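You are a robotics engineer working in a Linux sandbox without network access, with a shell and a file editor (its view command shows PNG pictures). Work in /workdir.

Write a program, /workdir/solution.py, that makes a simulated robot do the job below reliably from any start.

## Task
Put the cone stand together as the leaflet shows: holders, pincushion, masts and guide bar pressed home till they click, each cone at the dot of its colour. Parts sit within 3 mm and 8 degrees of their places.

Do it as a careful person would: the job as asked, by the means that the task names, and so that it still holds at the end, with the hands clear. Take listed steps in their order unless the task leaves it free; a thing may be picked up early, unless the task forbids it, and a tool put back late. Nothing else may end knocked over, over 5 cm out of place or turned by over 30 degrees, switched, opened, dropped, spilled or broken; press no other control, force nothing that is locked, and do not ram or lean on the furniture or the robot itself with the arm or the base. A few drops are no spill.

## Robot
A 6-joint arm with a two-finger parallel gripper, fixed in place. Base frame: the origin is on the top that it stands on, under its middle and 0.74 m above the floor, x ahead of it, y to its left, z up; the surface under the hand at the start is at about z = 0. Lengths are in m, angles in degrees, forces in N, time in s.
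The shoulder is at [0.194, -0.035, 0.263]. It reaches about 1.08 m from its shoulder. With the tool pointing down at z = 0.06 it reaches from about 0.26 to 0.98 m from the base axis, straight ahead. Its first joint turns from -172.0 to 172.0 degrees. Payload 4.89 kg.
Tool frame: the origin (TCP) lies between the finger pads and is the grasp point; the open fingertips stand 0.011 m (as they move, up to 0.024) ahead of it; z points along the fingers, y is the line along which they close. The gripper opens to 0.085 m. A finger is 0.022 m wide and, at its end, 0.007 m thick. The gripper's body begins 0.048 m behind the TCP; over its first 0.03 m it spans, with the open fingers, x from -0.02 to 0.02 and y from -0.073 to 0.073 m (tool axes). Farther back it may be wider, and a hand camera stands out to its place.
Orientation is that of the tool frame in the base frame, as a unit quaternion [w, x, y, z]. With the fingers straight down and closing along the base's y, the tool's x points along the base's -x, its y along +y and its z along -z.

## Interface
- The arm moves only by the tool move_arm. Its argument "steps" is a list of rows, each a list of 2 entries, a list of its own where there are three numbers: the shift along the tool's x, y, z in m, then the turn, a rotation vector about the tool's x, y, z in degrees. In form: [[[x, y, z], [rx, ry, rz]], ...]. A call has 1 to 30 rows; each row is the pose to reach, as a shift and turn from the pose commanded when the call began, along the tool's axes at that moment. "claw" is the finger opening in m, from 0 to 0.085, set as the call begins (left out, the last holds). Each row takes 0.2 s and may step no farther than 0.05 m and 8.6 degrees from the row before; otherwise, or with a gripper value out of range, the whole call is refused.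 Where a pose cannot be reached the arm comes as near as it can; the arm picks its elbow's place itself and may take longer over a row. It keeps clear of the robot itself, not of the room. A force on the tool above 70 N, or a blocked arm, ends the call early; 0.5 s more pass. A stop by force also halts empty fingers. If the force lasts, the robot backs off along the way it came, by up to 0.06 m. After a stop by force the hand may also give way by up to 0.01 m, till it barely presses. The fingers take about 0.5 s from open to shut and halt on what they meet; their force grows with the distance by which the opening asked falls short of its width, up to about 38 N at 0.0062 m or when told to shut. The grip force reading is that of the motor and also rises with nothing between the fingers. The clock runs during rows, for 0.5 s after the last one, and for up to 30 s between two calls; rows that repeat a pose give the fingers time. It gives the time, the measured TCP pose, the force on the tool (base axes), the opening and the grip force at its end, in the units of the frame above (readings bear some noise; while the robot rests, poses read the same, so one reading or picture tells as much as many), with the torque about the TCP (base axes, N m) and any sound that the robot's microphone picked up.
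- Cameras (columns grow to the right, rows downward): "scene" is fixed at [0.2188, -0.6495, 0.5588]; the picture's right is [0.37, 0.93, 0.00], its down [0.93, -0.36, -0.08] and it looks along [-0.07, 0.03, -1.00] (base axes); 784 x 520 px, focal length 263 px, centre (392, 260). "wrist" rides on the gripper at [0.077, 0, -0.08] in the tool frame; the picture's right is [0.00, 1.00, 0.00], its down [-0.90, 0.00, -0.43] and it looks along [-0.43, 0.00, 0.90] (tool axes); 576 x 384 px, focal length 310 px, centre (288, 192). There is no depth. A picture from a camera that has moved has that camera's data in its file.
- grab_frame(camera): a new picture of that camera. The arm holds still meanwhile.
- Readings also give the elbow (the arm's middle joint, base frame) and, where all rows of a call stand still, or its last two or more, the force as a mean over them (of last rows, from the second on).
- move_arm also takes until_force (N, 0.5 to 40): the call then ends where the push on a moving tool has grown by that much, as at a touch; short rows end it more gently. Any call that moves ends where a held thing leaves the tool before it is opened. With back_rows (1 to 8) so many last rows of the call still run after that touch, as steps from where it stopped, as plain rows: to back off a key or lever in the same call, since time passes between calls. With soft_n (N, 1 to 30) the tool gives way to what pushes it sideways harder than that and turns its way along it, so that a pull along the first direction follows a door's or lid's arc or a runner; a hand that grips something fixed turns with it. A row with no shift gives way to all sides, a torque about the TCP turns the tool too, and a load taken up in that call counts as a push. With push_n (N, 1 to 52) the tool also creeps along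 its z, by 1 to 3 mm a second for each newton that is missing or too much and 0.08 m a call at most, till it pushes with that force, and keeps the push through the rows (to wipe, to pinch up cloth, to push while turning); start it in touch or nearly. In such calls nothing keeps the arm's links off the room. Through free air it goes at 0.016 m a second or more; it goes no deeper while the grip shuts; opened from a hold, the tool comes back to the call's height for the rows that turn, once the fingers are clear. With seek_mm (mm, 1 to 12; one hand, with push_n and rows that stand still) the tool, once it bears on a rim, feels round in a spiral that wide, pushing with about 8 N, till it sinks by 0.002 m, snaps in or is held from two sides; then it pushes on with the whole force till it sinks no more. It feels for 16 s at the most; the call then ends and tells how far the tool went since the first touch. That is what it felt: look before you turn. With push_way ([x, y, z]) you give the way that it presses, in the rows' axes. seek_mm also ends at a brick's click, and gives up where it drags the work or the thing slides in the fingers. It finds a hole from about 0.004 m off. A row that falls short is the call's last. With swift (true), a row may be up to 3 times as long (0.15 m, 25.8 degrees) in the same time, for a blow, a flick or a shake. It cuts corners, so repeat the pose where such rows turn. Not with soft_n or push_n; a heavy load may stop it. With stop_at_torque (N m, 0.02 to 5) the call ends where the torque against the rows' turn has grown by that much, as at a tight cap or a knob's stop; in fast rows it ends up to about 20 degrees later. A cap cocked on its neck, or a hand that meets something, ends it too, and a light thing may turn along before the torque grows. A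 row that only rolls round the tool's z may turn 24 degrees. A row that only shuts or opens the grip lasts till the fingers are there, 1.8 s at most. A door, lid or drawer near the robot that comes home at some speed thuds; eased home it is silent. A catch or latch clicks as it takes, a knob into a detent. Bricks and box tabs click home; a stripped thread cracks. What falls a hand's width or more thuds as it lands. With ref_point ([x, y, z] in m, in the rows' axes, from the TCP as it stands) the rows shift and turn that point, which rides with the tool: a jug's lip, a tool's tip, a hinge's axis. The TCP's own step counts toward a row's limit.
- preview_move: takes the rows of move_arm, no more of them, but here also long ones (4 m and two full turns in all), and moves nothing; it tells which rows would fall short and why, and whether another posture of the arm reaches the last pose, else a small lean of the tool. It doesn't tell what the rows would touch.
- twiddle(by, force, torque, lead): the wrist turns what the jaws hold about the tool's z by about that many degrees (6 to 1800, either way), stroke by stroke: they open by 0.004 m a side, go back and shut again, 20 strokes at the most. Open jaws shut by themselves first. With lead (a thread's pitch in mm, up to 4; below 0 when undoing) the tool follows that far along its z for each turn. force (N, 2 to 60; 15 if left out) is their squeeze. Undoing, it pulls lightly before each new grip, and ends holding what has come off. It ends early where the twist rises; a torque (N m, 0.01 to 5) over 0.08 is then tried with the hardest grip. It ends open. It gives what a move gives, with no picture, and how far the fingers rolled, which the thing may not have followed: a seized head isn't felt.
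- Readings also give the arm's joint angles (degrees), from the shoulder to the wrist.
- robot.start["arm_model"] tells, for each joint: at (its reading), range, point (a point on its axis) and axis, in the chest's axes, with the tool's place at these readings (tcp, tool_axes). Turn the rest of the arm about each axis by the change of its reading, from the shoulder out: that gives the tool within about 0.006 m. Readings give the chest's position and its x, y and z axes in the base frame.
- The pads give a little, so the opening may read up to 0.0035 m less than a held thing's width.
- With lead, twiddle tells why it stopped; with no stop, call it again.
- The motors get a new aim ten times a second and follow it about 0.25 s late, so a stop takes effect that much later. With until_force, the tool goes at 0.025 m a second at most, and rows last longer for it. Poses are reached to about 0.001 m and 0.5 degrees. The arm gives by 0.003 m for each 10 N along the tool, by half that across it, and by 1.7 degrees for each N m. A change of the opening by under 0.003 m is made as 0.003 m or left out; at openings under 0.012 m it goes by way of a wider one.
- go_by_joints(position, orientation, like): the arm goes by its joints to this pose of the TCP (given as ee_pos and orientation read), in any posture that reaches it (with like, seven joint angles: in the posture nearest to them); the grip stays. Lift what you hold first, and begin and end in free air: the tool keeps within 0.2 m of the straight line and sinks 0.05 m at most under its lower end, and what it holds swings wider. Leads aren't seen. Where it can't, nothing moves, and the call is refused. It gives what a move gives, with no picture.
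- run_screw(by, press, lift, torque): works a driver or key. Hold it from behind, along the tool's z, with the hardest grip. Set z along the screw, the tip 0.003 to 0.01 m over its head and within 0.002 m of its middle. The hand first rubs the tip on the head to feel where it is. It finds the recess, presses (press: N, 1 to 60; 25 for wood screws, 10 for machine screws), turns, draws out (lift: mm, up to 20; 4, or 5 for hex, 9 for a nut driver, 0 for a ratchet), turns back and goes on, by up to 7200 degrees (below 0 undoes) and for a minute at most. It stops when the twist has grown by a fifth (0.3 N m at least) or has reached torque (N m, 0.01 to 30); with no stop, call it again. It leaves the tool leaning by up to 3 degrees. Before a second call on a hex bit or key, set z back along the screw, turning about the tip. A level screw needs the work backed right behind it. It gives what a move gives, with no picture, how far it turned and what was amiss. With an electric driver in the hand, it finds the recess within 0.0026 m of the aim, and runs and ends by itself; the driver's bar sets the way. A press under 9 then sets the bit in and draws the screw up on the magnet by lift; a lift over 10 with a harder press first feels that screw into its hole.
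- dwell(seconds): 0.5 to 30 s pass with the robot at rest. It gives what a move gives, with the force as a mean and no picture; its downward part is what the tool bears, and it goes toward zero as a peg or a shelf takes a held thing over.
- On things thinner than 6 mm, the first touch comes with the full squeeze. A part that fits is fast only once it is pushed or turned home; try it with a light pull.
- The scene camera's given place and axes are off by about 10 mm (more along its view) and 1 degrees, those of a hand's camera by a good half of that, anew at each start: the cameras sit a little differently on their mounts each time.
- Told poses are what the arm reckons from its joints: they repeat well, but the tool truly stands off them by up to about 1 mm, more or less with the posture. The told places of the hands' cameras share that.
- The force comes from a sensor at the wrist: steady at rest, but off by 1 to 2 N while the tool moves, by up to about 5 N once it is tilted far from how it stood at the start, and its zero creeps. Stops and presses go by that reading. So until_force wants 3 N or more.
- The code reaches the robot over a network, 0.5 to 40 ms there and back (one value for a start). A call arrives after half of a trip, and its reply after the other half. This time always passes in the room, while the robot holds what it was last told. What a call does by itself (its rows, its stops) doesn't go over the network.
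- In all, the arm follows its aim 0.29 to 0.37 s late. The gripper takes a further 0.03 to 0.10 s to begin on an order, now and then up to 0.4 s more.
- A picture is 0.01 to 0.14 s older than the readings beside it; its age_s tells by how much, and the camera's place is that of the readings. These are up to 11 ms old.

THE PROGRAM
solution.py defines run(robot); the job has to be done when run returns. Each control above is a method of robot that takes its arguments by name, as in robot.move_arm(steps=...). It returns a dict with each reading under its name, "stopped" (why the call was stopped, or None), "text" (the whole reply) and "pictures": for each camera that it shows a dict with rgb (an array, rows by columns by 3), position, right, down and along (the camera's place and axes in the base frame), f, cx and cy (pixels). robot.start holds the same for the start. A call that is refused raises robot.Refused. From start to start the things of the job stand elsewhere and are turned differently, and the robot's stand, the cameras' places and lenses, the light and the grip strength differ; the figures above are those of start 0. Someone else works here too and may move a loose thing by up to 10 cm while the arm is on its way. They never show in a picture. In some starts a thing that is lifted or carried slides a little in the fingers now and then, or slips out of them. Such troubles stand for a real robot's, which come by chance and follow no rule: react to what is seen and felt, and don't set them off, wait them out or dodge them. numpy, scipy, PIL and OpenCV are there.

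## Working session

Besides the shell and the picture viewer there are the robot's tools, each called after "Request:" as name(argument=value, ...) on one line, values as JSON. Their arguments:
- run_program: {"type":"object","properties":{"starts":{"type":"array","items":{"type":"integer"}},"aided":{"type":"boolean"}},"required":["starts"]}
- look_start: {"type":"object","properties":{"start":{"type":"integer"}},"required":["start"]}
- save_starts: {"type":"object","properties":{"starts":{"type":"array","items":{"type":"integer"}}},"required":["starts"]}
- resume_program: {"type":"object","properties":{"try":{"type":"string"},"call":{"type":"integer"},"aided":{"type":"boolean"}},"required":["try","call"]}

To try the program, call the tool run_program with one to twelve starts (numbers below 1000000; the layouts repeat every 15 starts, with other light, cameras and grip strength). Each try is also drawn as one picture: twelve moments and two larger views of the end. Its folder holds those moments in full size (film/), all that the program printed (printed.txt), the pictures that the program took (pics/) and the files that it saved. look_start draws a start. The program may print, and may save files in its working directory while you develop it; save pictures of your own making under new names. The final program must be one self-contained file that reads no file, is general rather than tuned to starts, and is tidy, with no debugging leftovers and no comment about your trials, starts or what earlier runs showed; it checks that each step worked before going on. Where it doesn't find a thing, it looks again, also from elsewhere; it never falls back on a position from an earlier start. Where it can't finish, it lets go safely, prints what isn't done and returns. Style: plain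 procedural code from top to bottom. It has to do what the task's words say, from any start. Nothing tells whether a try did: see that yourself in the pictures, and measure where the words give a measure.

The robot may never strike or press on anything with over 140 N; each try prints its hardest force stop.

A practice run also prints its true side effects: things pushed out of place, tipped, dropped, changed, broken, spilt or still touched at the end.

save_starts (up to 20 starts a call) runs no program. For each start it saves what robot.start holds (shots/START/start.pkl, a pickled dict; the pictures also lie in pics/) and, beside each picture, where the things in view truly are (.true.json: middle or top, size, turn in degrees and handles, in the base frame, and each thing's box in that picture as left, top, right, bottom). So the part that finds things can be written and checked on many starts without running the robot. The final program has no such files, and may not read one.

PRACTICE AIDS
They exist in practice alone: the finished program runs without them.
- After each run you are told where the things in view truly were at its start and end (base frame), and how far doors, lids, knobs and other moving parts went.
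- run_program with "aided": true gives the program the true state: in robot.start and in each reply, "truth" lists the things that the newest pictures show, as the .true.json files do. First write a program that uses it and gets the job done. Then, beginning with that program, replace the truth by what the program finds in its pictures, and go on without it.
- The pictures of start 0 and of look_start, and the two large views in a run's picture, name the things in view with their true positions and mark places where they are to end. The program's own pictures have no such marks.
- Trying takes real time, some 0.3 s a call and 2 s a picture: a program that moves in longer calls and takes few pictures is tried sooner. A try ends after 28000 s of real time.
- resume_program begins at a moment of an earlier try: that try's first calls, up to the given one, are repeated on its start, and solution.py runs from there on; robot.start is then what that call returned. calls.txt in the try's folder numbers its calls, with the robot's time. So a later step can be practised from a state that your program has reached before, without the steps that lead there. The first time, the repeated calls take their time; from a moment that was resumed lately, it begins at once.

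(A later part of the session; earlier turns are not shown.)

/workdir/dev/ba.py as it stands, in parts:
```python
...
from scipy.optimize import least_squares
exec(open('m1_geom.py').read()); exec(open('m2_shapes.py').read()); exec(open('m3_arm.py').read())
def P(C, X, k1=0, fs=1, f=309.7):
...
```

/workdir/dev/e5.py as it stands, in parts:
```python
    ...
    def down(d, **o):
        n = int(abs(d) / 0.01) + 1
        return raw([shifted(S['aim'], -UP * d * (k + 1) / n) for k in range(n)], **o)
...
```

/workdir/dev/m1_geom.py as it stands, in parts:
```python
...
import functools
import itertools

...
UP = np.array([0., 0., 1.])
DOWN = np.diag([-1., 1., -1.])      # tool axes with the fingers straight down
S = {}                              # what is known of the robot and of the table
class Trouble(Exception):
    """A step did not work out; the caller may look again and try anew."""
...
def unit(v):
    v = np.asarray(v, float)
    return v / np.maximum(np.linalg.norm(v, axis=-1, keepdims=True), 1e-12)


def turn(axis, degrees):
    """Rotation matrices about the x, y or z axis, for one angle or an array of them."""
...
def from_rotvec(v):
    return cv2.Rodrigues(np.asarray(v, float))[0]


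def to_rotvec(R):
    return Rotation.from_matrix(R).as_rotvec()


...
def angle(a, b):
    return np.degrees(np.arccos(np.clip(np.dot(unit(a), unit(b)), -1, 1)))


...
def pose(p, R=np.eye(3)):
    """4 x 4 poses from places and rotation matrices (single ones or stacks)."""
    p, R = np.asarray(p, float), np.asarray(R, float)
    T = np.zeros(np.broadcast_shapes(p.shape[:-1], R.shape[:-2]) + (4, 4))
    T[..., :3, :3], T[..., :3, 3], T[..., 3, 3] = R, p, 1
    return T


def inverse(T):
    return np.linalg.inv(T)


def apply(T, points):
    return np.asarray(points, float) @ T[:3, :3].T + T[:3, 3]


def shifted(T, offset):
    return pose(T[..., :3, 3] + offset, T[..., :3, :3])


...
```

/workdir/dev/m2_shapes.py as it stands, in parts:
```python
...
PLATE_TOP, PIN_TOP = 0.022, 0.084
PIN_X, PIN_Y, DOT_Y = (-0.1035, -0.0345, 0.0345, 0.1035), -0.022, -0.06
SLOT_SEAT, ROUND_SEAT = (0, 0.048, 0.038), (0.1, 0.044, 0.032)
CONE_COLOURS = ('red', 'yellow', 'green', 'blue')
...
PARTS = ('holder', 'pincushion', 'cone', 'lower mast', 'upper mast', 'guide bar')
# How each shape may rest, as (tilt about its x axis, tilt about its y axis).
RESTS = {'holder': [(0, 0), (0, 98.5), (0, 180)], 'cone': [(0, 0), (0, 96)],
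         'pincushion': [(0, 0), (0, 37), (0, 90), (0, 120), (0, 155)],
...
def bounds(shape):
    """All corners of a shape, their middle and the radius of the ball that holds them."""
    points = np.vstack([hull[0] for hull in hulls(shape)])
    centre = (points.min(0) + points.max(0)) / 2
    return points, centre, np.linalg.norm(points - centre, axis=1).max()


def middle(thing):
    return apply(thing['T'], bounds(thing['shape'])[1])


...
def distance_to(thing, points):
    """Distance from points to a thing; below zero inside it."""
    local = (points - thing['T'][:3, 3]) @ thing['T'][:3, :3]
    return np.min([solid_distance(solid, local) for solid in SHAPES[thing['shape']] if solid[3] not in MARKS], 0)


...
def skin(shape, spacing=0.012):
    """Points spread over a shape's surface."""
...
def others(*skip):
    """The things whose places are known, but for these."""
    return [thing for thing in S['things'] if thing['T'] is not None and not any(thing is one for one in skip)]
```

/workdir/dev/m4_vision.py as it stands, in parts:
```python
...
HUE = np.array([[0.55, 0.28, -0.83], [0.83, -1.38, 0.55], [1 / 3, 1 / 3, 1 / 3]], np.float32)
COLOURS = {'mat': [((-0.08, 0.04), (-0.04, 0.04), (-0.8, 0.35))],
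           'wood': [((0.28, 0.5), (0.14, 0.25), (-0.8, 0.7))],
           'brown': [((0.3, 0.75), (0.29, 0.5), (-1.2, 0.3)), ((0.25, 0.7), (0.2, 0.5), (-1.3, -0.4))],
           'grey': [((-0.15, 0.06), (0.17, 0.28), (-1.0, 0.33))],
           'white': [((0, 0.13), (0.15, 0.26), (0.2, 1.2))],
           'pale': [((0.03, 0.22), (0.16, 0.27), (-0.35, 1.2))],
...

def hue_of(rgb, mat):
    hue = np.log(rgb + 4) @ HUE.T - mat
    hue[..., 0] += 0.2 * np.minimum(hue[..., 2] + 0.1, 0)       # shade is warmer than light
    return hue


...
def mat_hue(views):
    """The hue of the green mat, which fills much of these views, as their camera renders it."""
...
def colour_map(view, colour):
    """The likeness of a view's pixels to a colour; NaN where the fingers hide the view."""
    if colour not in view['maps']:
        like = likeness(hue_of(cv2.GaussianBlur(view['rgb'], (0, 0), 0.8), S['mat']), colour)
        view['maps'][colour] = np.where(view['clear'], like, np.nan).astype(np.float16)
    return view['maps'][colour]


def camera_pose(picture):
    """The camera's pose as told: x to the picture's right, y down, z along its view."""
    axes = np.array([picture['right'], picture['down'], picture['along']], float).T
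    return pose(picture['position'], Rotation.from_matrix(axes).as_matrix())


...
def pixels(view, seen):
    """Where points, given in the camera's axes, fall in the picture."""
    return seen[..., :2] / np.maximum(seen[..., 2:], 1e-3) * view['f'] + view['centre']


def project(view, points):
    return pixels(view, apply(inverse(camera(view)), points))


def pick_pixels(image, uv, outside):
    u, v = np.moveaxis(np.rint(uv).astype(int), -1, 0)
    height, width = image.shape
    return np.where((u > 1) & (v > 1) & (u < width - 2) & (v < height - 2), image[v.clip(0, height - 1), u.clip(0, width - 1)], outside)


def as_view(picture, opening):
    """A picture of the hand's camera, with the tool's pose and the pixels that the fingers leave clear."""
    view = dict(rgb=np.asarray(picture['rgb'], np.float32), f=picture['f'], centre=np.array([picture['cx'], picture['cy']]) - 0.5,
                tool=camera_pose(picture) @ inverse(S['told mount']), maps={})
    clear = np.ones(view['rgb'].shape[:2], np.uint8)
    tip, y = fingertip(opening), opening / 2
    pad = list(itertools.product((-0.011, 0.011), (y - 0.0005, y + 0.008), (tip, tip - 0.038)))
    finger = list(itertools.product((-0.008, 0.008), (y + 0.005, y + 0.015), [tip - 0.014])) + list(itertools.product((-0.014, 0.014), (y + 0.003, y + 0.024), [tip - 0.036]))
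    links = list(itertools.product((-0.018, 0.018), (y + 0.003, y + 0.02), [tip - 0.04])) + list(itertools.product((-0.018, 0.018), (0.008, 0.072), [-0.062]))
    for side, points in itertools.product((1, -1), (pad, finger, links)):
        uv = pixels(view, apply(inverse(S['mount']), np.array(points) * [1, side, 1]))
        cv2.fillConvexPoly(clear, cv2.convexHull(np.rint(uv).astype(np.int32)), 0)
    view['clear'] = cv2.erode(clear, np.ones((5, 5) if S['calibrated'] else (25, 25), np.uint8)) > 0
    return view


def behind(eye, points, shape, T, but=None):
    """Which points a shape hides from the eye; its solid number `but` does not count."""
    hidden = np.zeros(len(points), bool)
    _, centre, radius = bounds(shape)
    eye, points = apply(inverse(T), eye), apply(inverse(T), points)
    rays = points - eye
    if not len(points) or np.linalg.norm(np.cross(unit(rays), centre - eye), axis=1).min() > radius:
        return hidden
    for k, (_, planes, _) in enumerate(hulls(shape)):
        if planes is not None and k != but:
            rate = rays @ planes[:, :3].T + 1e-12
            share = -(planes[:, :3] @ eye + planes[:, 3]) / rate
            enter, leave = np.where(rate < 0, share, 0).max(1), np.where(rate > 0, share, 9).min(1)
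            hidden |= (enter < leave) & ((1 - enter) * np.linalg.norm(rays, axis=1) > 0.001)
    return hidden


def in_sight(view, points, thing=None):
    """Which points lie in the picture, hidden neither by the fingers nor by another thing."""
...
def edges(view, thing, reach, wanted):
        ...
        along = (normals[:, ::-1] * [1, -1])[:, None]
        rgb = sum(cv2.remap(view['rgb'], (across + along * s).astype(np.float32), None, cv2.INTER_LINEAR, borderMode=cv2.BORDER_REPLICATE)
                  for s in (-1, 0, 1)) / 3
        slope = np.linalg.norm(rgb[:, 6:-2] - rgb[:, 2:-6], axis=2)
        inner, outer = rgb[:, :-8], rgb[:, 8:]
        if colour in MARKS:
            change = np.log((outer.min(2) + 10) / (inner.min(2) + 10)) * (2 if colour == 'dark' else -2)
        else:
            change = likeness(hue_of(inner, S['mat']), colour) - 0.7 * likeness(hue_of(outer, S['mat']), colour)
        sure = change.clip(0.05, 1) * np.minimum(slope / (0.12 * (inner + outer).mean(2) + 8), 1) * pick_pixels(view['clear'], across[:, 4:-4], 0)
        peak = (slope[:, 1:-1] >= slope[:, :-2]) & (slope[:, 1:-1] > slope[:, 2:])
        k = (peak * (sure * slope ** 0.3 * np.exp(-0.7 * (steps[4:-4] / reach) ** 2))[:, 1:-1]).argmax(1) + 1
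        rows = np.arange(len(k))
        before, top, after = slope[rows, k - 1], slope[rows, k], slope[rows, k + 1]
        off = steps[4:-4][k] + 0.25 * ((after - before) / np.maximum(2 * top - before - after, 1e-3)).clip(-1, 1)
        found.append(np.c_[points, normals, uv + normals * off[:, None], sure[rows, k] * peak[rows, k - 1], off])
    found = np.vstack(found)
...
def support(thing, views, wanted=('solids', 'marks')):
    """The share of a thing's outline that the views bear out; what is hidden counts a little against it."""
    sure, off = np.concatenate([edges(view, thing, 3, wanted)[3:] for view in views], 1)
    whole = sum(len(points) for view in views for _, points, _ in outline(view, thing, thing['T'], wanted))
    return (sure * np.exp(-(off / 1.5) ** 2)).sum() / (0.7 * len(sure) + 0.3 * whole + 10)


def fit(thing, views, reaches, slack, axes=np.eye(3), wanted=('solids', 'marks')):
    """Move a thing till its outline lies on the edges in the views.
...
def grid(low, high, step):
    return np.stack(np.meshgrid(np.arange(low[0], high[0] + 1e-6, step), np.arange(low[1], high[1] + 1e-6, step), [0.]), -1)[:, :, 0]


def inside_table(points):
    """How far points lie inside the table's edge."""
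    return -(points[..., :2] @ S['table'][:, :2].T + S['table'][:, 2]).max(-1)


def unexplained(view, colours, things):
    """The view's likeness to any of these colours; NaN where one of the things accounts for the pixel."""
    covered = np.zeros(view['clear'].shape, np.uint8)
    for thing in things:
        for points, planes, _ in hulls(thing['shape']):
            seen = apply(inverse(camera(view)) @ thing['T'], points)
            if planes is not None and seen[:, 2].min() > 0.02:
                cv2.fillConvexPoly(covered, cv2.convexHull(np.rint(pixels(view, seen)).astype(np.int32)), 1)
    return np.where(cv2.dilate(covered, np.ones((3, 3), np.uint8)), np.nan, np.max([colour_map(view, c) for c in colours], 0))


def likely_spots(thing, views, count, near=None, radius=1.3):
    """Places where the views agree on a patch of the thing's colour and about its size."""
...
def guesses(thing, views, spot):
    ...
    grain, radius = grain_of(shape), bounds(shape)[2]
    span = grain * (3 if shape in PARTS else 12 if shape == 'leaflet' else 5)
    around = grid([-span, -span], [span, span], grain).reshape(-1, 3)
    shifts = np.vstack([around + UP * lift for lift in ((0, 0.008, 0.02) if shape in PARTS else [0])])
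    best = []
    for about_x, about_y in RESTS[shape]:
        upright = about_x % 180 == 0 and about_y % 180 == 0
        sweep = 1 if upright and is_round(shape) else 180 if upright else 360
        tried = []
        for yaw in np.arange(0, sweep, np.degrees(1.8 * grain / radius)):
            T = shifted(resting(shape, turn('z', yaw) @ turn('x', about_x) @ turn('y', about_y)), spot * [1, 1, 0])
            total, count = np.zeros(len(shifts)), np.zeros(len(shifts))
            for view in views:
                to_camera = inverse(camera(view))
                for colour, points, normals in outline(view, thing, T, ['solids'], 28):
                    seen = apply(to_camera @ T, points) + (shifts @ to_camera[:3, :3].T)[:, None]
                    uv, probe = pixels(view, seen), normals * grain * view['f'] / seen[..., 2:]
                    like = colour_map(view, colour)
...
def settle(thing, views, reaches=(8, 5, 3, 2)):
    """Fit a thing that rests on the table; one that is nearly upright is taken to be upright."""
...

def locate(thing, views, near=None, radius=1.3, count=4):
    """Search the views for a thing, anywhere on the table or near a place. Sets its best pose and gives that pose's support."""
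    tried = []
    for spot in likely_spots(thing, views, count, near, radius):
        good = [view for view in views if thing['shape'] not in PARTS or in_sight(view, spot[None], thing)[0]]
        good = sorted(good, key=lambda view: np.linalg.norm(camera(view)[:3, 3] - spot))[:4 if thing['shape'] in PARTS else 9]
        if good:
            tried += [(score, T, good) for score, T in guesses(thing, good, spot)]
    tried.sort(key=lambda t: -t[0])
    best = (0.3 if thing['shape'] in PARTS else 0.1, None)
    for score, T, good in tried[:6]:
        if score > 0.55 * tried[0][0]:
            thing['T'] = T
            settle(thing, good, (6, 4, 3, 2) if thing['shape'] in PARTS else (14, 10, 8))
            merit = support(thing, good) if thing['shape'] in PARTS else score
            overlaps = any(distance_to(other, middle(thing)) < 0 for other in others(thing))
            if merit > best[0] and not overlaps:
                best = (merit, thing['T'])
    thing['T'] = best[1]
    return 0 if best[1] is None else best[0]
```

```bash
cd /workdir/dev; cp m3_arm.py old_m3.py; cat > m3_arm.py <<'EOF'


# ---------------------------------------------------------------- the arm and the room it needs

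SHOULDER = np.array([0.06, 0, 0.263])
UPPER_ARM, FOREARM, SIDE_STEP, WRIST_LINK, HAND_LENGTH = 0.425, 0.392, 0.134, 0.1, 0.242
JOINT_RANGE = np.array([[-165, 165], [-90, 108], [12, 157], [-60, 268], [14, 166], [-170, 170]])
OPEN = 0.085
OVERHANG = 0.065        # how far the hand may reach past the table's edge; what stands beyond is unknown


def joints(T):
    """Joint angles for tool poses, in the posture that the arm starts in; NaN where out of reach."""
    w = T[..., :3, 3] - HAND_LENGTH * T[..., :3, 2] - SHOULDER
    with np.errstate(invalid='ignore'):
        out = np.sqrt(w[..., 0] ** 2 + w[..., 1] ** 2 - SIDE_STEP ** 2)
        pan = np.arctan2(w[..., 1], w[..., 0]) - np.arctan2(SIDE_STEP, out)
        M = turn('z', -np.degrees(pan)) @ T[..., :3, :3] @ DOWN
        pitch = np.arctan2(M[..., 0, 2], M[..., 2, 2])
        x, z = out - WRIST_LINK * np.cos(pitch), w[..., 2] + WRIST_LINK * np.sin(pitch)
        elbow = np.arccos((x * x + z * z - UPPER_ARM ** 2 - FOREARM ** 2) / (2 * UPPER_ARM * FOREARM))
        lift = np.arctan2(x, z) - np.arctan2(FOREARM * np.sin(elbow), UPPER_ARM + FOREARM * np.cos(elbow))
        return np.degrees(np.stack([pan, lift, elbow, lift + elbow - pitch, np.arccos(np.clip(-M[..., 1, 2], -1, 1)),
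                                    -np.arctan2(M[..., 1, 0], M[..., 1, 1])], -1))


def tool_axes(q):
    pitch = q[..., 1] + q[..., 2] - q[..., 3]
    return turn('z', q[..., 0]) @ turn('y', pitch) @ turn('x', 90 - q[..., 4]) @ turn('z', -q[..., 5]) @ DOWN


def in_reach(T, spare=0):
    q = joints(T)
    return ((q > JOINT_RANGE[:, 0] + spare) & (q < JOINT_RANGE[:, 1] - spare * np.array([1, 1, 0.1, 1, 1, 1]))).all(-1)


def effort(T):
    """How far the joints have to turn to get to these poses, in full turns."""
    return np.nan_to_num(np.abs(joints(T) - joints(S['at'])).sum(-1) / 360, nan=1)


def fingertip(opening):
    """How far the fingertips stand ahead of the TCP at this opening."""
    return np.sqrt(0.0571 ** 2 - (opening / 2 - 0.005) ** 2) - 0.0327


def hand_balls(opening):
    """Balls (x, y, z, radius) in the tool frame that fill the fingers, the gripper, its camera and the wrist."""
    tip, y = fingertip(opening), opening / 2
    half = [(x, y + 0.0035, tip - 0.0035 - back, 0.0035) for x in (-0.0075, 0, 0.0075) for back in np.linspace(0, 0.03, 6)]
    half += [(x, y + out, tip, 0) for x in (-0.011, 0.011) for out in (0, 0.007)]
    half += [(x, y + 0.004 + r, tip - back, r) for x in (-0.005, 0.005) for back, r in ((0.014, 0.005), (0.024, 0.007), (0.036, 0.009))]
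    for share in (0, 0.33, 0.67, 1):
        half += [(x, (y + 0.014) * (1 - share) + 0.06 * share, (tip - 0.048) * (1 - share) - 0.058 * share, 0.012) for x in (-0.008, 0.008)]
    half += [(0, side, -0.068, 0.021) for side in (0.012, 0.034, 0.054)]
    balls = half + [(x, -y, z, r) for x, y, z, r in half]
    balls += [(0, 0, z, 0.042) for z in (-0.112, -0.14, -0.17, -0.2, -0.23, -0.26)]
    lens = S['mount'][:3, 3]
    balls += [(lens[0] + 0.006, 0, lens[2] - 0.015, 0.027), (0.055, 0, -0.11, 0.015), (-0.04, 0, -0.108, 0.029)]
    return np.array(balls)


def placed_points(T, points):
    return points @ T[:, :3, :3].transpose(0, 2, 1) + T[:, None, :3, 3]


def distance_to_rod(points, start, end):
    along = (end - start)[..., None, :]
    offset = points - start[..., None, :]
    share = ((offset * along).sum(-1) / (along ** 2).sum(-1)).clip(0, 1)
    return np.linalg.norm(offset - share[..., None] * along, axis=-1)


def clearance(T, opening, skip=(), load=None):
    """The least gap that hand, arm and a load (points in the tool frame) keep at each pose; -1 where the arm cannot go.

    Gaps to the table and the boards count double, since their heights are well known."""
    T = T.reshape(-1, 4, 4)
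    result = np.full(len(T), -1.)
    good = in_reach(T)
    T = T[good]
    q = joints(T)
    plane = turn('z', q[:, 0])
    side, upper = plane[:, :, 1], (plane @ turn('y', q[:, 1]))[:, :, 2]
    link = (plane @ turn('y', q[:, 1] + q[:, 2] - q[:, 3]))[:, :, 0]

    balls = hand_balls(opening) if load is None else np.vstack([hand_balls(opening), np.c_[load, np.zeros(len(load))]])
    hand, radii = placed_points(T, balls[:, :3]), balls[:, 3]
    root = SHOULDER + 0.138 * side
    own_gap = np.min([(distance_to_rod(hand, start, end) - radii).min(1) - thickness for start, end, thickness in (
        (root - 0.1 * side, root + 0.02 * side, 0.097), (root, root + 0.4 * upper, 0.078), (SHOULDER - 0.1 * UP, SHOULDER + 0.02 * UP, 0.088))], 0)
    gap = (inside_table(hand) + OVERHANG - radii).min(1)

    second = T[:, :3, 3] - HAND_LENGTH * T[:, :3, 2] - WRIST_LINK * link
    first, elbow = second - 0.127 * side, SHOULDER + UPPER_ARM * upper + 0.007 * side
    arm = [second + link * s for s in (-0.02, 0.02, 0.06)] + [first + side * s for s in (-0.02, 0.02, 0.06, 0.095)]
    arm += [first + (elbow - first) * s for s in np.linspace(0.1, 1, 10)] + [root + upper * s for s in np.linspace(0.15, 0.42, 6)]
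    middles, radii = np.concatenate([hand, np.stack(arm, 1)], 1), np.r_[radii, np.full(len(arm), 0.049)]
    gaps = 2 * (middles[..., 2] - radii)
    for thing in others(*skip):
        near = np.linalg.norm(middles - middle(thing), axis=-1) - radii < bounds(thing['shape'])[2] + 0.05
        weight = 2 if 'board' in thing['shape'] else 1
        gaps[near] = np.minimum(gaps[near], weight * (distance_to(thing, middles[near]) - np.broadcast_to(radii, near.shape)[near]))
    result[good] = np.where(own_gap > 0, np.minimum(gap, gaps.min(1)), -1)
    return result


# ---------------------------------------------------------------- moving

def note(reply):
    """Keep a reply's readings, and whether a joint was last heard to snap home or to pop out."""
    w, x, y, z = reply['orientation']
    S['at'] = pose(reply['ee_pos'], Rotation.from_quat([x, y, z, w]).as_matrix())
    S['width'] = reply['grip_width']
    for sound in re.findall('snap|click|pop', ' '.join(re.findall('heard: (.*)', reply.get('text', '')))):
        S['clicked'] = sound != 'pop'
    return reply


def send(way, **options):
    """Go through these poses, a row for each. Gives why the robot stopped early, if it did."""
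    rows = [[T[:3, 3].tolist(), np.degrees(to_rotvec(T[:3, :3])).tolist()] for T in inverse(S['at']) @ np.array(way)]
    try:
        reply = note(S['robot'].move_arm(steps=rows, **options))
    except S['robot'].Refused as refusal:
        raise Trouble(f'a move was refused: {refusal}')
    if S['held'] and S['width'] < 0.003:
        raise Trouble(f"the {S['held']['name']} slipped out of the fingers")
    return reply['stopped'] or ('out of reach' if 'out of reach' in reply['text'] else None)


def stay(rows=3, **options):
    return send([S['at']] * rows, **options)


def line(start, end, shares):
    """Poses at these shares of the way from start to end: the TCP goes straight and the wrist's joints turn evenly."""
    q0, q1 = joints(start), joints(end)
    shares = np.asarray(shares)[:, None]
    turning = to_rotvec(start[:3, :3].T @ end[:3, :3])
    if np.isfinite([q0, q1]).all() and (np.linalg.norm(turning) > 0.2 or abs(q1[5] - q0[5]) > 90):
        axes = tool_axes(q0 + (q1 - q0) * shares)
    else:
        axes = start[:3, :3] @ Rotation.from_rotvec(turning * shares).as_matrix()
    return pose(start[:3, 3] + (end[:3, 3] - start[:3, 3]) * shares, axes)


def full_rows(start, end):
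    """How many rows at full speed the way from start to end takes."""
    axes = line(start, end, np.linspace(0, 1, 21))[:, :3, :3]
    fastest = np.degrees(np.linalg.norm(to_rotvec(axes[:-1].transpose(0, 2, 1) @ axes[1:]), axis=1)).max()
    return max(np.linalg.norm(end[:3, 3] - start[:3, 3]) / 0.04, fastest * 20 / 8)


def glide(*corners):
    """Go from corner to corner, starting and stopping softly at each."""
    calls, start = [[]], S['at']
    for corner in corners:
        pieces = int(full_rows(start, corner) / 18) + 1
        for end in line(start, corner, np.arange(1, pieces + 1) / pieces):
            span = full_rows(start, end)
            rows = min(int(max(1.57 * span, 4.6 * np.sqrt(span))) + 1, 30)
            if len(calls[-1]) + rows > 30:
                calls.append([])
            calls[-1] += list(line(start, end, (1 - np.cos(np.pi * np.arange(1, rows + 1) / rows)) / 2))
            start = end
    for way in calls:
        why = send(way)
        if why:
            raise Trouble(f'the arm was stopped: {why}')


def feel(end, force):
    """Go slowly and straight toward a pose, till a touch. Gives how far short of it the tool stopped."""
    rows = int(np.linalg.norm(end[:3, 3] - S['at'][:3, 3]) / 0.005) + 1
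    send(line(S['at'], end, np.linspace(0, 1, min(rows, 30) + 1)[1:]), until_force=force)
    return np.linalg.norm(end[:3, 3] - S['at'][:3, 3])


def backed(T, distance):
    """Tool poses drawn back along the fingers."""
    return shifted(T, -distance * T[..., :3, 2])


def load_points():
    held = S['held']
    return apply(held['grip'], skin(held['shape'])) if held else None


def routes(start, end):
    """Ways from start to end as lists of corners, the shortest first."""
    yield [end]
    mid = (start[:3, 3] + end[:3, 3]) / 2 - SHOULDER
    outward = unit([mid[0], mid[1], 0])
    for height in (0.16, 0.2, 0.25, 0.31, 0.38):
        a, b = (shifted(T, UP * max(height - T[2, 3], 0)) for T in (start, end))
        yield [a, b, end]
        for reach in (0.55, 0.42, 0.68):
            via = pose(SHOULDER * [1, 1, 0] + outward * reach + UP * height, line(start, end, [0.5])[0, :3, :3])
            yield from ([via, end], [a, via, b, end], [a, via, end], [via, b, end])
            # near the robot or the edge of its reach there is no room to turn: get away first, and turn in the open
            turned = [pose(via[:3, 3], T[:3, :3]) for T in (start, end)]
            yield from ([a, *turned, b, end], [*turned, end], [backed(start, 0.06), *turned, backed(end, 0.06), end])


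def travel(end):
    """Go to a pose through free air, above anything loose that may stand in the way."""
    start, skip, load = S['at'], [S['held']], load_points()
    ends = clearance(np.array([start, end]), S['width'], skip, load)
    lowest = np.array([[0, 0, 0.025]]) if load is None else load
    for margin, floor in ((0.025, 0.125), (0.012, 0.115), (0.005, 0)):
        for corners in routes(start, end):
            legs = [(a, b) for a, b in zip([start] + corners, corners) if not np.allclose(a, b)] or [(start, end)]
            if not in_reach(np.array(corners)).all():
                continue
            fine = np.concatenate([line(a, b, np.linspace(0, 1, int(2.5 * full_rows(a, b)) + 2)[1:]) for a, b in legs])
            away = [np.linalg.norm(fine[:, :3, 3] - T[:3, 3], axis=1) for T in (start, end)]
            aside = np.min([np.linalg.norm(fine[:, :2, 3] - T[:2, 3], axis=1) for T in (start, end)], 0)
            if (placed_points(fine, lowest)[..., 2].min(1) < floor)[aside > 0.05].any():
                continue
            gaps = clearance(fine, S['width'], skip, load)
            needed = np.minimum(margin, np.minimum(max(ends[0], -0.1) - 0.002 + away[0] / 6, ends[1] - 0.002 + away[1] / 6))
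            if ((gaps >= needed) | (gaps == -1) & (ends[0] == -1) & (away[0] < 0.03)).all():
                glide(*[b for _, b in legs])
                return
    raise Trouble('there is no free way')
EOF
sed -i 's/^import itertools/import itertools\nimport re/' m1_geom.py
python3 - <<'EOF'
s=open('m4_vision.py').read()
a=s.index("def inside_table"); b=s.index("def unexplained")
inside=s[a:b]; s=s[:a]+s[b:]
open('m2_shapes.py','a').write("\n\n"+inside.rstrip()+"\n")
s=s.replace("def locate(thing, views, near=None, radius=1.3, count=4):","def locate(thing, views, near=None, radius=1.3, count=4):")
s=s.replace("""    tried = []
    for spot in likely_spots(thing, views, count, near, radius):""","""    tried, last = [], thing['T']
    for spot in likely_spots(thing, views, count, near, radius):""")
s=s.replace("""    best = (0.3 if""","""    tried = [t for t in tried[:6] if t[0] > 0.55 * tried[0][0]]
    if last is not None and thing['shape'] in PARTS:
        tried.append((0, last, views))
    best = (0.3 if""")
a=s.index("    for score, T, good in tried[:6]:")
s=s[:a]+'''    for score, T, good in tried:
        thing['T'] = T
        settle(thing, good, (6, 4, 3, 2) if thing['shape'] in PARTS else (14, 10, 8))
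        merit = support(thing, good) if thing['shape'] in PARTS else score
        if merit > best[0] and not any(distance_to(other, middle(thing)) < 0 for other in others(thing)):
            best = (merit, thing['T'])
    thing['T'] = best[1]
    return 0 if best[1] is None else best[0]
'''
s=s.replace("hue_of(cv2.GaussianBlur(view['rgb'], (0, 0), 0.8), S['mat'])","hue_of(cv2.GaussianBlur(view['rgb'], (0, 0), 0.8))").replace("hue_of(inner, S['mat'])","hue_of(inner)").replace("hue_of(outer, S['mat'])","hue_of(outer)").replace("def hue_of(rgb, mat):\n    hue = np.log(rgb + 4) @ HUE.T - mat","def hue_of(rgb):\n    hue = np.log(rgb + 4) @ HUE.T - S['mat']")
open('m4_vision.py','w').write(s)
s=open('m2_shapes.py').read()
s=s.replace("'holder': [(0, 0), (0, 98.5), (0, 180)]","'holder': [(0, 0), (0, 84), (0, 98), (0, 112), (0, 180)]")
open('m2_shapes.py','w').write(s)
EOF
cat > m5_look.py <<'EOF'


# ---------------------------------------------------------------- looking around

def look():
    return as_view(S['robot'].grab_frame(camera='wrist')['pictures']['wrist'], S['width'])


def named(name):
    return next(thing for thing in S['things'] if thing['name'] == name)


def loose_parts():
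    return [thing for thing in S['things'] if thing['shape'] in PARTS and 'seat' not in thing and thing is not S['held']]


def note_table(views):
    """Take the table to be what the mat spans in these views, and in earlier ones."""
    spots = grid([-1.3, -1.3], [1.3, 1.3], 0.01)
    like = np.array([pick_pixels(colour_map(view, 'mat'), project(view, spots), np.nan) for view in views], np.float32)
    votes = np.nansum(like, 0) / (np.isfinite(like).sum(0) + 0.01)
    mat = cv2.morphologyEx((votes > 0.5).astype(np.uint8), cv2.MORPH_OPEN, np.ones((2, 2), np.uint8))
    count, labels, stats, _ = cv2.connectedComponentsWithStats(cv2.dilate(mat, np.ones((5, 5), np.uint8)))
    if count < 2:
        raise Trouble('the table is not in sight')
    points = spots[(labels == 1 + stats[1:, cv2.CC_STAT_AREA].argmax()) & (mat > 0)][:, :2]
    S['table'], S['table box'] = ConvexHull(points).equations, np.array([points.min(0), points.max(0)])


def view_pose(target, azimuth, elevation, distance):
    """Tool poses from which the hand's camera looks at the target, along this azimuth and this far down."""
    R = turn('z', azimuth) @ turn('y', elevation + angle(S['mount'][:3, 2], UP) - 90) @ DOWN
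    offset = S['mount'][:3, 3] + S['mount'][:3, 2] * distance[:, None]
    return pose(target - (R @ offset[..., None])[..., 0], R)


def would_see(T, points, thing=None):
    """Which points the hand's camera would show with the tool at T."""
    return in_sight(dict(S['first view'], tool=T), points, thing)


def survey(near=None, radius=1.3, most=10):
    """Take pictures from above till each place on the table, or near a point on it, is in two or three of them."""
    spots = grid(*(S['table box'] + [[-0.04], [0.04]]), 0.04).reshape(-1, 3) + 0.03 * UP
    spots = spots[(inside_table(spots) > -0.05) & (distance_to(named('robot stand'), spots) > 0.02)]
    if near is not None:
        spots = spots[np.argsort(np.linalg.norm(spots - near, axis=1))[:int(np.pi * (radius / 0.04) ** 2)]]
    rng = S['rng']
    T = view_pose(spots[rng.integers(len(spots), size=700)], rng.uniform(0, 360, 700), rng.uniform(60, 85, 700), np.full(700, 0.45))
    T[:, 2, 3] = 0.36 if near is None else 0.28
    T = T[(clearance(T, S['width'], [S['held']], load_points()) > 0.03) & in_reach(T, 8)][:150]
    lens = (T @ S['mount'])[:, :3, 3]
    seen = np.array([would_see(t, spots) for t in T]).reshape(len(T), -1) * (np.linalg.norm(spots - lens[:, None], axis=2) < 0.62)
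    chosen, count = [], np.zeros(len(spots))
    while len(chosen) < min(most, len(T)) and (len(chosen) < 3 or (count < 2)[seen.any(0)].mean() > 0.02):
        fresh = np.min([np.linalg.norm(lens - lens[k], axis=1) for k in chosen] + [np.full(len(T), 0.15)], 0)
        chosen.append(np.argmax(seen @ 0.3 ** count * fresh))
        count += seen[chosen[-1]]
    views = []
    while chosen:
        k = min(chosen, key=lambda k: effort(T[k]))
        chosen.remove(k)
        if visit(T[k]):
            views.append(look())
    if not views:
        raise Trouble('there is no place to look from')
    return views


def visit(T):
    """Go to a pose if there is a free way to it."""
    way = free_way(T)
    if way:
        glide(*way)
    return bool(way)


def close_views(target, points, thing, count, distance):
    """Take pictures of a thing's points from near by, each from another side."""
    azimuth, elevation, far = np.array(list(itertools.product(np.arange(0, 360, 20) + S['rng'].uniform(0, 20), (82, 66, 52), (1, 1.25, 1.6)))).T
    T = view_pose(target, azimuth, elevation, far * distance)
    good = (clearance(T, S['width'], [S['held']], load_points()) > 0.02) & in_reach(T, 6)
    T, far = T[good], far[good]
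    merit = np.array([would_see(t, points, thing).mean() for t in T]) - 0.3 * far
    rays = unit((T @ S['mount'])[:, :3, 3] - target)
    views, apart, turned = [], np.full(len(T), 45.), np.full(len(T), 90.)
    while len(views) < count and (merit > -1).any():
        k = np.argmax(merit + apart / 60 + (count > 2) * turned / 200 - 0.15 * effort(T))
        merit[k] = -9
        if visit(T[k]):
            views.append(look())
            apart = np.minimum(apart, np.degrees(np.arccos((rays @ rays[k]).clip(-1, 1))))
            turned = np.minimum(turned, np.degrees(np.arccos((T[:, :3, 0] @ T[k, :3, 0]).clip(-1, 1))))
    if not views:
        raise Trouble('there is no place to look from')
    return views


def base_marks():
    return np.array([(x, DOT_Y, PLATE_TOP) for x in PIN_X] + [SLOT_SEAT, ROUND_SEAT])


def move_with_base():
    for thing in S['things']:
        if 'seat' in thing:
            thing['T'] = named('base')['T'] @ thing['seat']


def measure_base(views):
    """Find the base in these views, then measure it from near by. The first time this also gives the camera's true place."""
    base, last = named('base'), named('base')['T']
    for thing in S['things']:
        if 'seat' in thing:
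            thing['T'] = None
    found = locate(base, views) > 0.2
    if not found:
        base['T'] = last
    elif last is not None and base['T'][:3, 0] @ last[:3, 0] < 0:
        base['T'] = base['T'] @ pose([0, 0, 0], turn('z', 180))
    if base['T'] is not None:
        move_with_base()
    if not found:
        raise Trouble('the base is not in sight')
    both_ways = np.vstack([base_marks(), base_marks() * [-1, -1, 1]]) + 0.002 * UP
    close = close_views(apply(base['T'], PLATE_TOP * UP), apply(base['T'], both_ways), base, 3 if S['calibrated'] else 6, 0.25)
    mount = [] if S['calibrated'] else [8, 8, 8, 1, 1, 1]
    fit(base, views + close, (25, 16, 10, 6, 4), [20, 20, 2, 0.01, 0.01, 8] + mount, wanted=['solids'])
    either = [dict(base, T=base['T'] @ pose([0, 0, 0], turn('z', flip))) for flip in (0, 180)]
    base['T'] = None
    base['T'] = max(either, key=lambda guess: support(guess, close, ['marks']))['T']
    move_with_base()
    fit(base, close, (5, 3, 2, 2), [5, 5, 1, 0.01, 0.01, 2] + mount, wanted=['marks'])
    move_with_base()
    if support(base, close, ['marks']) < 0.35:
        raise Trouble('the marks on the base were not made out')
    return close


def dot_colours(views):
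    """The colours of the base's dots, in the order of the pins."""
    base, hues = named('base'), []
    for dot in apply(base['T'], base_marks()[:4]):
        places = [(view, np.rint(project(view, dot)).astype(int)) for view in views if in_sight(view, dot[None], base)[0]]
        if not places:
            raise Trouble('a dot on the base was not seen')
        hues.append(np.median([hue_of(view['rgb'][v - 1:v + 2, u - 1:u + 2].mean((0, 1))) for view, (u, v) in places], 0))

    def agreement(hue, colour):
        white = np.mean(COLOURS['white'][0], 1)
        return unit((hue - white)[:2]) @ unit((np.mean(COLOURS[colour][0], 1) - white)[:2])

    return max(itertools.permutations(CONE_COLOURS), key=lambda order: sum(map(agreement, hues, order)))


def learn_table(scene):
    """Find the table, the leaflet, the base, the parts and their boards."""
    S['mat'] = mat_hue([scene])
    note_table([scene])
    views = survey()
    S['mat'] = mat_hue(views)
    note_table(views)
    leaflet = named('leaflet')
    if not locate(leaflet, views):
        views += survey()
        locate(leaflet, views)
    close = measure_base(views)
    S['dots'], S['calibrated'] = dot_colours(close), True
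    for view in views + close + [S['first view']]:
        view.update(clear=clear_of_fingers(view, OPEN), maps={})
    note_table(views + close)
    if leaflet['T'] is not None:
        settle(leaflet, views, (14, 10, 6))
    for thing in loose_parts():
        locate(thing, views + close)
    boards = [thing for thing in S['things'] if thing['name'] == 'board' and locate(thing, views)]
    masts = [middle(thing) for thing in others() if thing['shape'] in ('lower mast', 'upper mast', 'guide bar')]
    if boards and masts:
        board = min(boards, key=lambda board: np.linalg.norm(middle(board) - np.median(masts, 0)))
        board['shape'] = 'mast board'
        settle(board, views, (10, 6, 4))


def refresh(views, place):
    """Bring the loose parts around a place up to date with new views."""
    for thing in loose_parts():
        last = thing['T']
        if last is None:
            locate(thing, views, place, 0.15, 2)
            continue
        centre = middle(thing)
        good = [view for view in views if in_sight(view, centre[None], thing)[0]]
        if len(good) > 1 and np.linalg.norm(centre - place) < 0.18 and not locate(thing, good, centre, 0.02, 1):
            if not locate(thing, views, centre, 0.13, 2):
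                thing['T'] = last


def study(part):
    """Measure a loose part and its neighbours from near by; search for it where it has gone."""
    for radius in (0, 0.16, 0.3, 1.3, 1.3):
        if radius:
            views = survey(part.get('seen') if radius < 1 else None, radius, 4 if radius < 1 else 10)
            part['T'] = None
            for thing in sorted(loose_parts(), key=lambda thing: thing['T'] is None):
                if thing['T'] is None:
                    locate(thing, views, part.get('seen') if radius < 1 else None, radius + 0.05, 6)
        if part['T'] is None:
            continue
        part['seen'] = middle(part)
        views = close_views(part['seen'], apply(part['T'], skin(part['shape'], 0.02)), part, 2, 0.25 if part['shape'] == 'guide bar' else 0.2)
        refresh(views, part['seen'])
        if locate(part, views, middle(part), 0.02, 2) > 0.4 and np.linalg.norm(middle(part) - part['seen']) < 0.03:
            return
        if part['T'] is not None and np.linalg.norm(middle(part) - part['seen']) >= 0.03:
            raise Trouble(f"the {part['name']} has been moved")
    raise Trouble(f"the {part['name']} cannot be found")
EOF
python3 - <<'EOF'
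s=open('m4_vision.py').read()
a=s.index("def as_view("); b=s.index("def behind(")
s=s[:a]+'''def clear_of_fingers(view, opening):
    """The pixels of a picture of the hand's camera that the fingers leave free."""
    clear = np.ones(view['rgb'].shape[:2], np.uint8)
    tip, y = fingertip(opening), opening / 2

    def rim(half_width, inner, outer, z):
        return list(itertools.product((-half_width, half_width), (inner, outer), [z]))

    pad = rim(0.011, y - 0.0005, y + 0.008, tip) + rim(0.011, y - 0.0005, y + 0.008, tip - 0.038)
    finger = rim(0.008, y + 0.005, y + 0.015, tip - 0.014) + rim(0.014, y + 0.003, y + 0.024, tip - 0.036)
    links = rim(0.018, y + 0.003, y + 0.02, tip - 0.04) + rim(0.018, 0.008, 0.072, -0.062)
    for side, points in itertools.product((1, -1), (pad, finger, links)):
        uv = pixels(view, apply(inverse(S['mount']), np.array(points) * [1, side, 1]))
        cv2.fillConvexPoly(clear, cv2.convexHull(np.rint(uv).astype(np.int32)), 0)
    return cv2.erode(clear, np.ones((5, 5) if S['calibrated'] else (25, 25), np.uint8)) > 0


def as_view(picture, opening=None):
    """A picture with the tool's pose that it was taken from; no opening is given where it shows no fingers."""
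    view = dict(rgb=np.asarray(picture['rgb'], np.float32), f=picture['f'], centre=np.array([picture['cx'], picture['cy']]) - 0.5,
                tool=camera_pose(picture) @ inverse(S['told mount']), maps={})
    view['clear'] = np.ones(view['rgb'].shape[:2], bool) if opening is None else clear_of_fingers(view, opening)
    return view


'''+s[b:]
open('m4_vision.py','w').write(s)
s=open('m3_arm.py').read()
s=s.replace('''def travel(end):
    """Go to a pose through free air, above anything loose that may stand in the way."""''','''def free_way(end):
    """The corners of a way to a pose through free air, above anything loose that may stand there; None if there is none."""''')
s=s.replace('''                glide(*[b for _, b in legs])
                return
    raise Trouble('there is no free way')
''','''                return [b for _, b in legs]
    return None


def visit(end):
    """Go to a pose if there is a free way to it."""
    way = free_way(end)
    if way:
        glide(*way)
    return bool(way)


def travel(end):
    if not visit(end):
        raise Trouble('there is no free way')
''')
open('m3_arm.py','w').write(s)
s=open('m5_look.py').read()
a=s.index("def visit(T)"); b=s.index("def close_views")
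open('m5_look.py','w').write(s[:a]+s[b:])
EOF
python3 -c "
from vz import *
for s in range(15):
    import glob
    tr={}
    for f in glob.glob(f'/workdir/shots/{s}/pics/*.true.json'):
        j=json.load(open(f)); j=j if isinstance(j,list) else [v for v in j.values() if isinstance(v,list)][0]
        for t in j: tr[(t['name'],tuple(t['centre']))]=t
    print(s, len(tr), [(k[0].split()[-1][:4],k[1][:2],t['yaw']) for k,t in tr.items() if 'bar' in k[0] or 'base' in k[0] or 'upper' in k[0]])
"
```

```text
0 15 [('base', (0.222, -0.48), -69.0), ('mast', (0.283, -0.087), 163.0), ('bar', (0.194, -0.122), 73.0)]
1 15 [('base', (0.47, 0.228), -128.0), ('mast', (0.837, 0.329), 95.0), ('bar', (0.77, 0.399), 5.0)]
2 15 [('base', (0.312, -0.48), -40.0), ('mast', (0.24, -0.138), 175.0), ('bar', (0.16, -0.191), 85.0)]
3 16 [('base', (0.334, -0.473), 142.0), ('mast', (0.241, -0.111), 179.0), ('bar', (0.165, -0.169), 89.0)]
4 15 [('base', (0.334, -0.475), 10.0), ('mast', (0.237, -0.121), 176.0), ('bar', (0.158, -0.176), 86.0)]
5 15 [('base', (0.305, -0.457), 32.0), ('mast', (0.245, -0.108), -175.0), ('bar', (0.176, -0.174), 95.0)]
6 14 [('base', (0.301, -0.475), -148.0), ('mast', (0.26, -0.13), 176.0), ('bar', (0.182, -0.185), 86.0)]
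7 15 [('base', (0.338, -0.508), 29.0), ('mast', (0.245, -0.115), -164.0), ('bar', (0.189, -0.193), 106.0)]
8 15 [('base', (0.203, -0.47), 97.0), ('mast', (0.236, -0.133), -179.0), ('bar', (0.162, -0.194), 91.0)]
9 14 [('base', (0.203, -0.491), 95.0), ('mast', (0.282, -0.092), 165.0), ('bar', (0.194, -0.131), 75.0)]
10 15 [('base', (0.303, -0.422), -6.0), ('mast', (0.245, -0.135), -180.0), ('bar', (0.17, -0.195), 90.0)]
11 13 [('base', (0.427, 0.245), -77.0), ('mast', (0.852, 0.326), 96.0), ('bar', (0.784, 0.394), 6.0)]
12 14 [('base', (0.276, -0.473), 85.0), ('mast', (0.231, -0.105), -180.0), ('bar', (0.157, -0.165), 90.0)]
13 14 [('base', (0.34, -0.44), 170.0), ('mast', (0.245, -0.134), 180.0), ('bar', (0.17, -0.194), 90.0)]
14 15 [('base', (0.312, -0.474), 175.0), ('mast', (0.251, -0.106), -177.0), ('bar', (0.179, -0.17), 93.0)]
```

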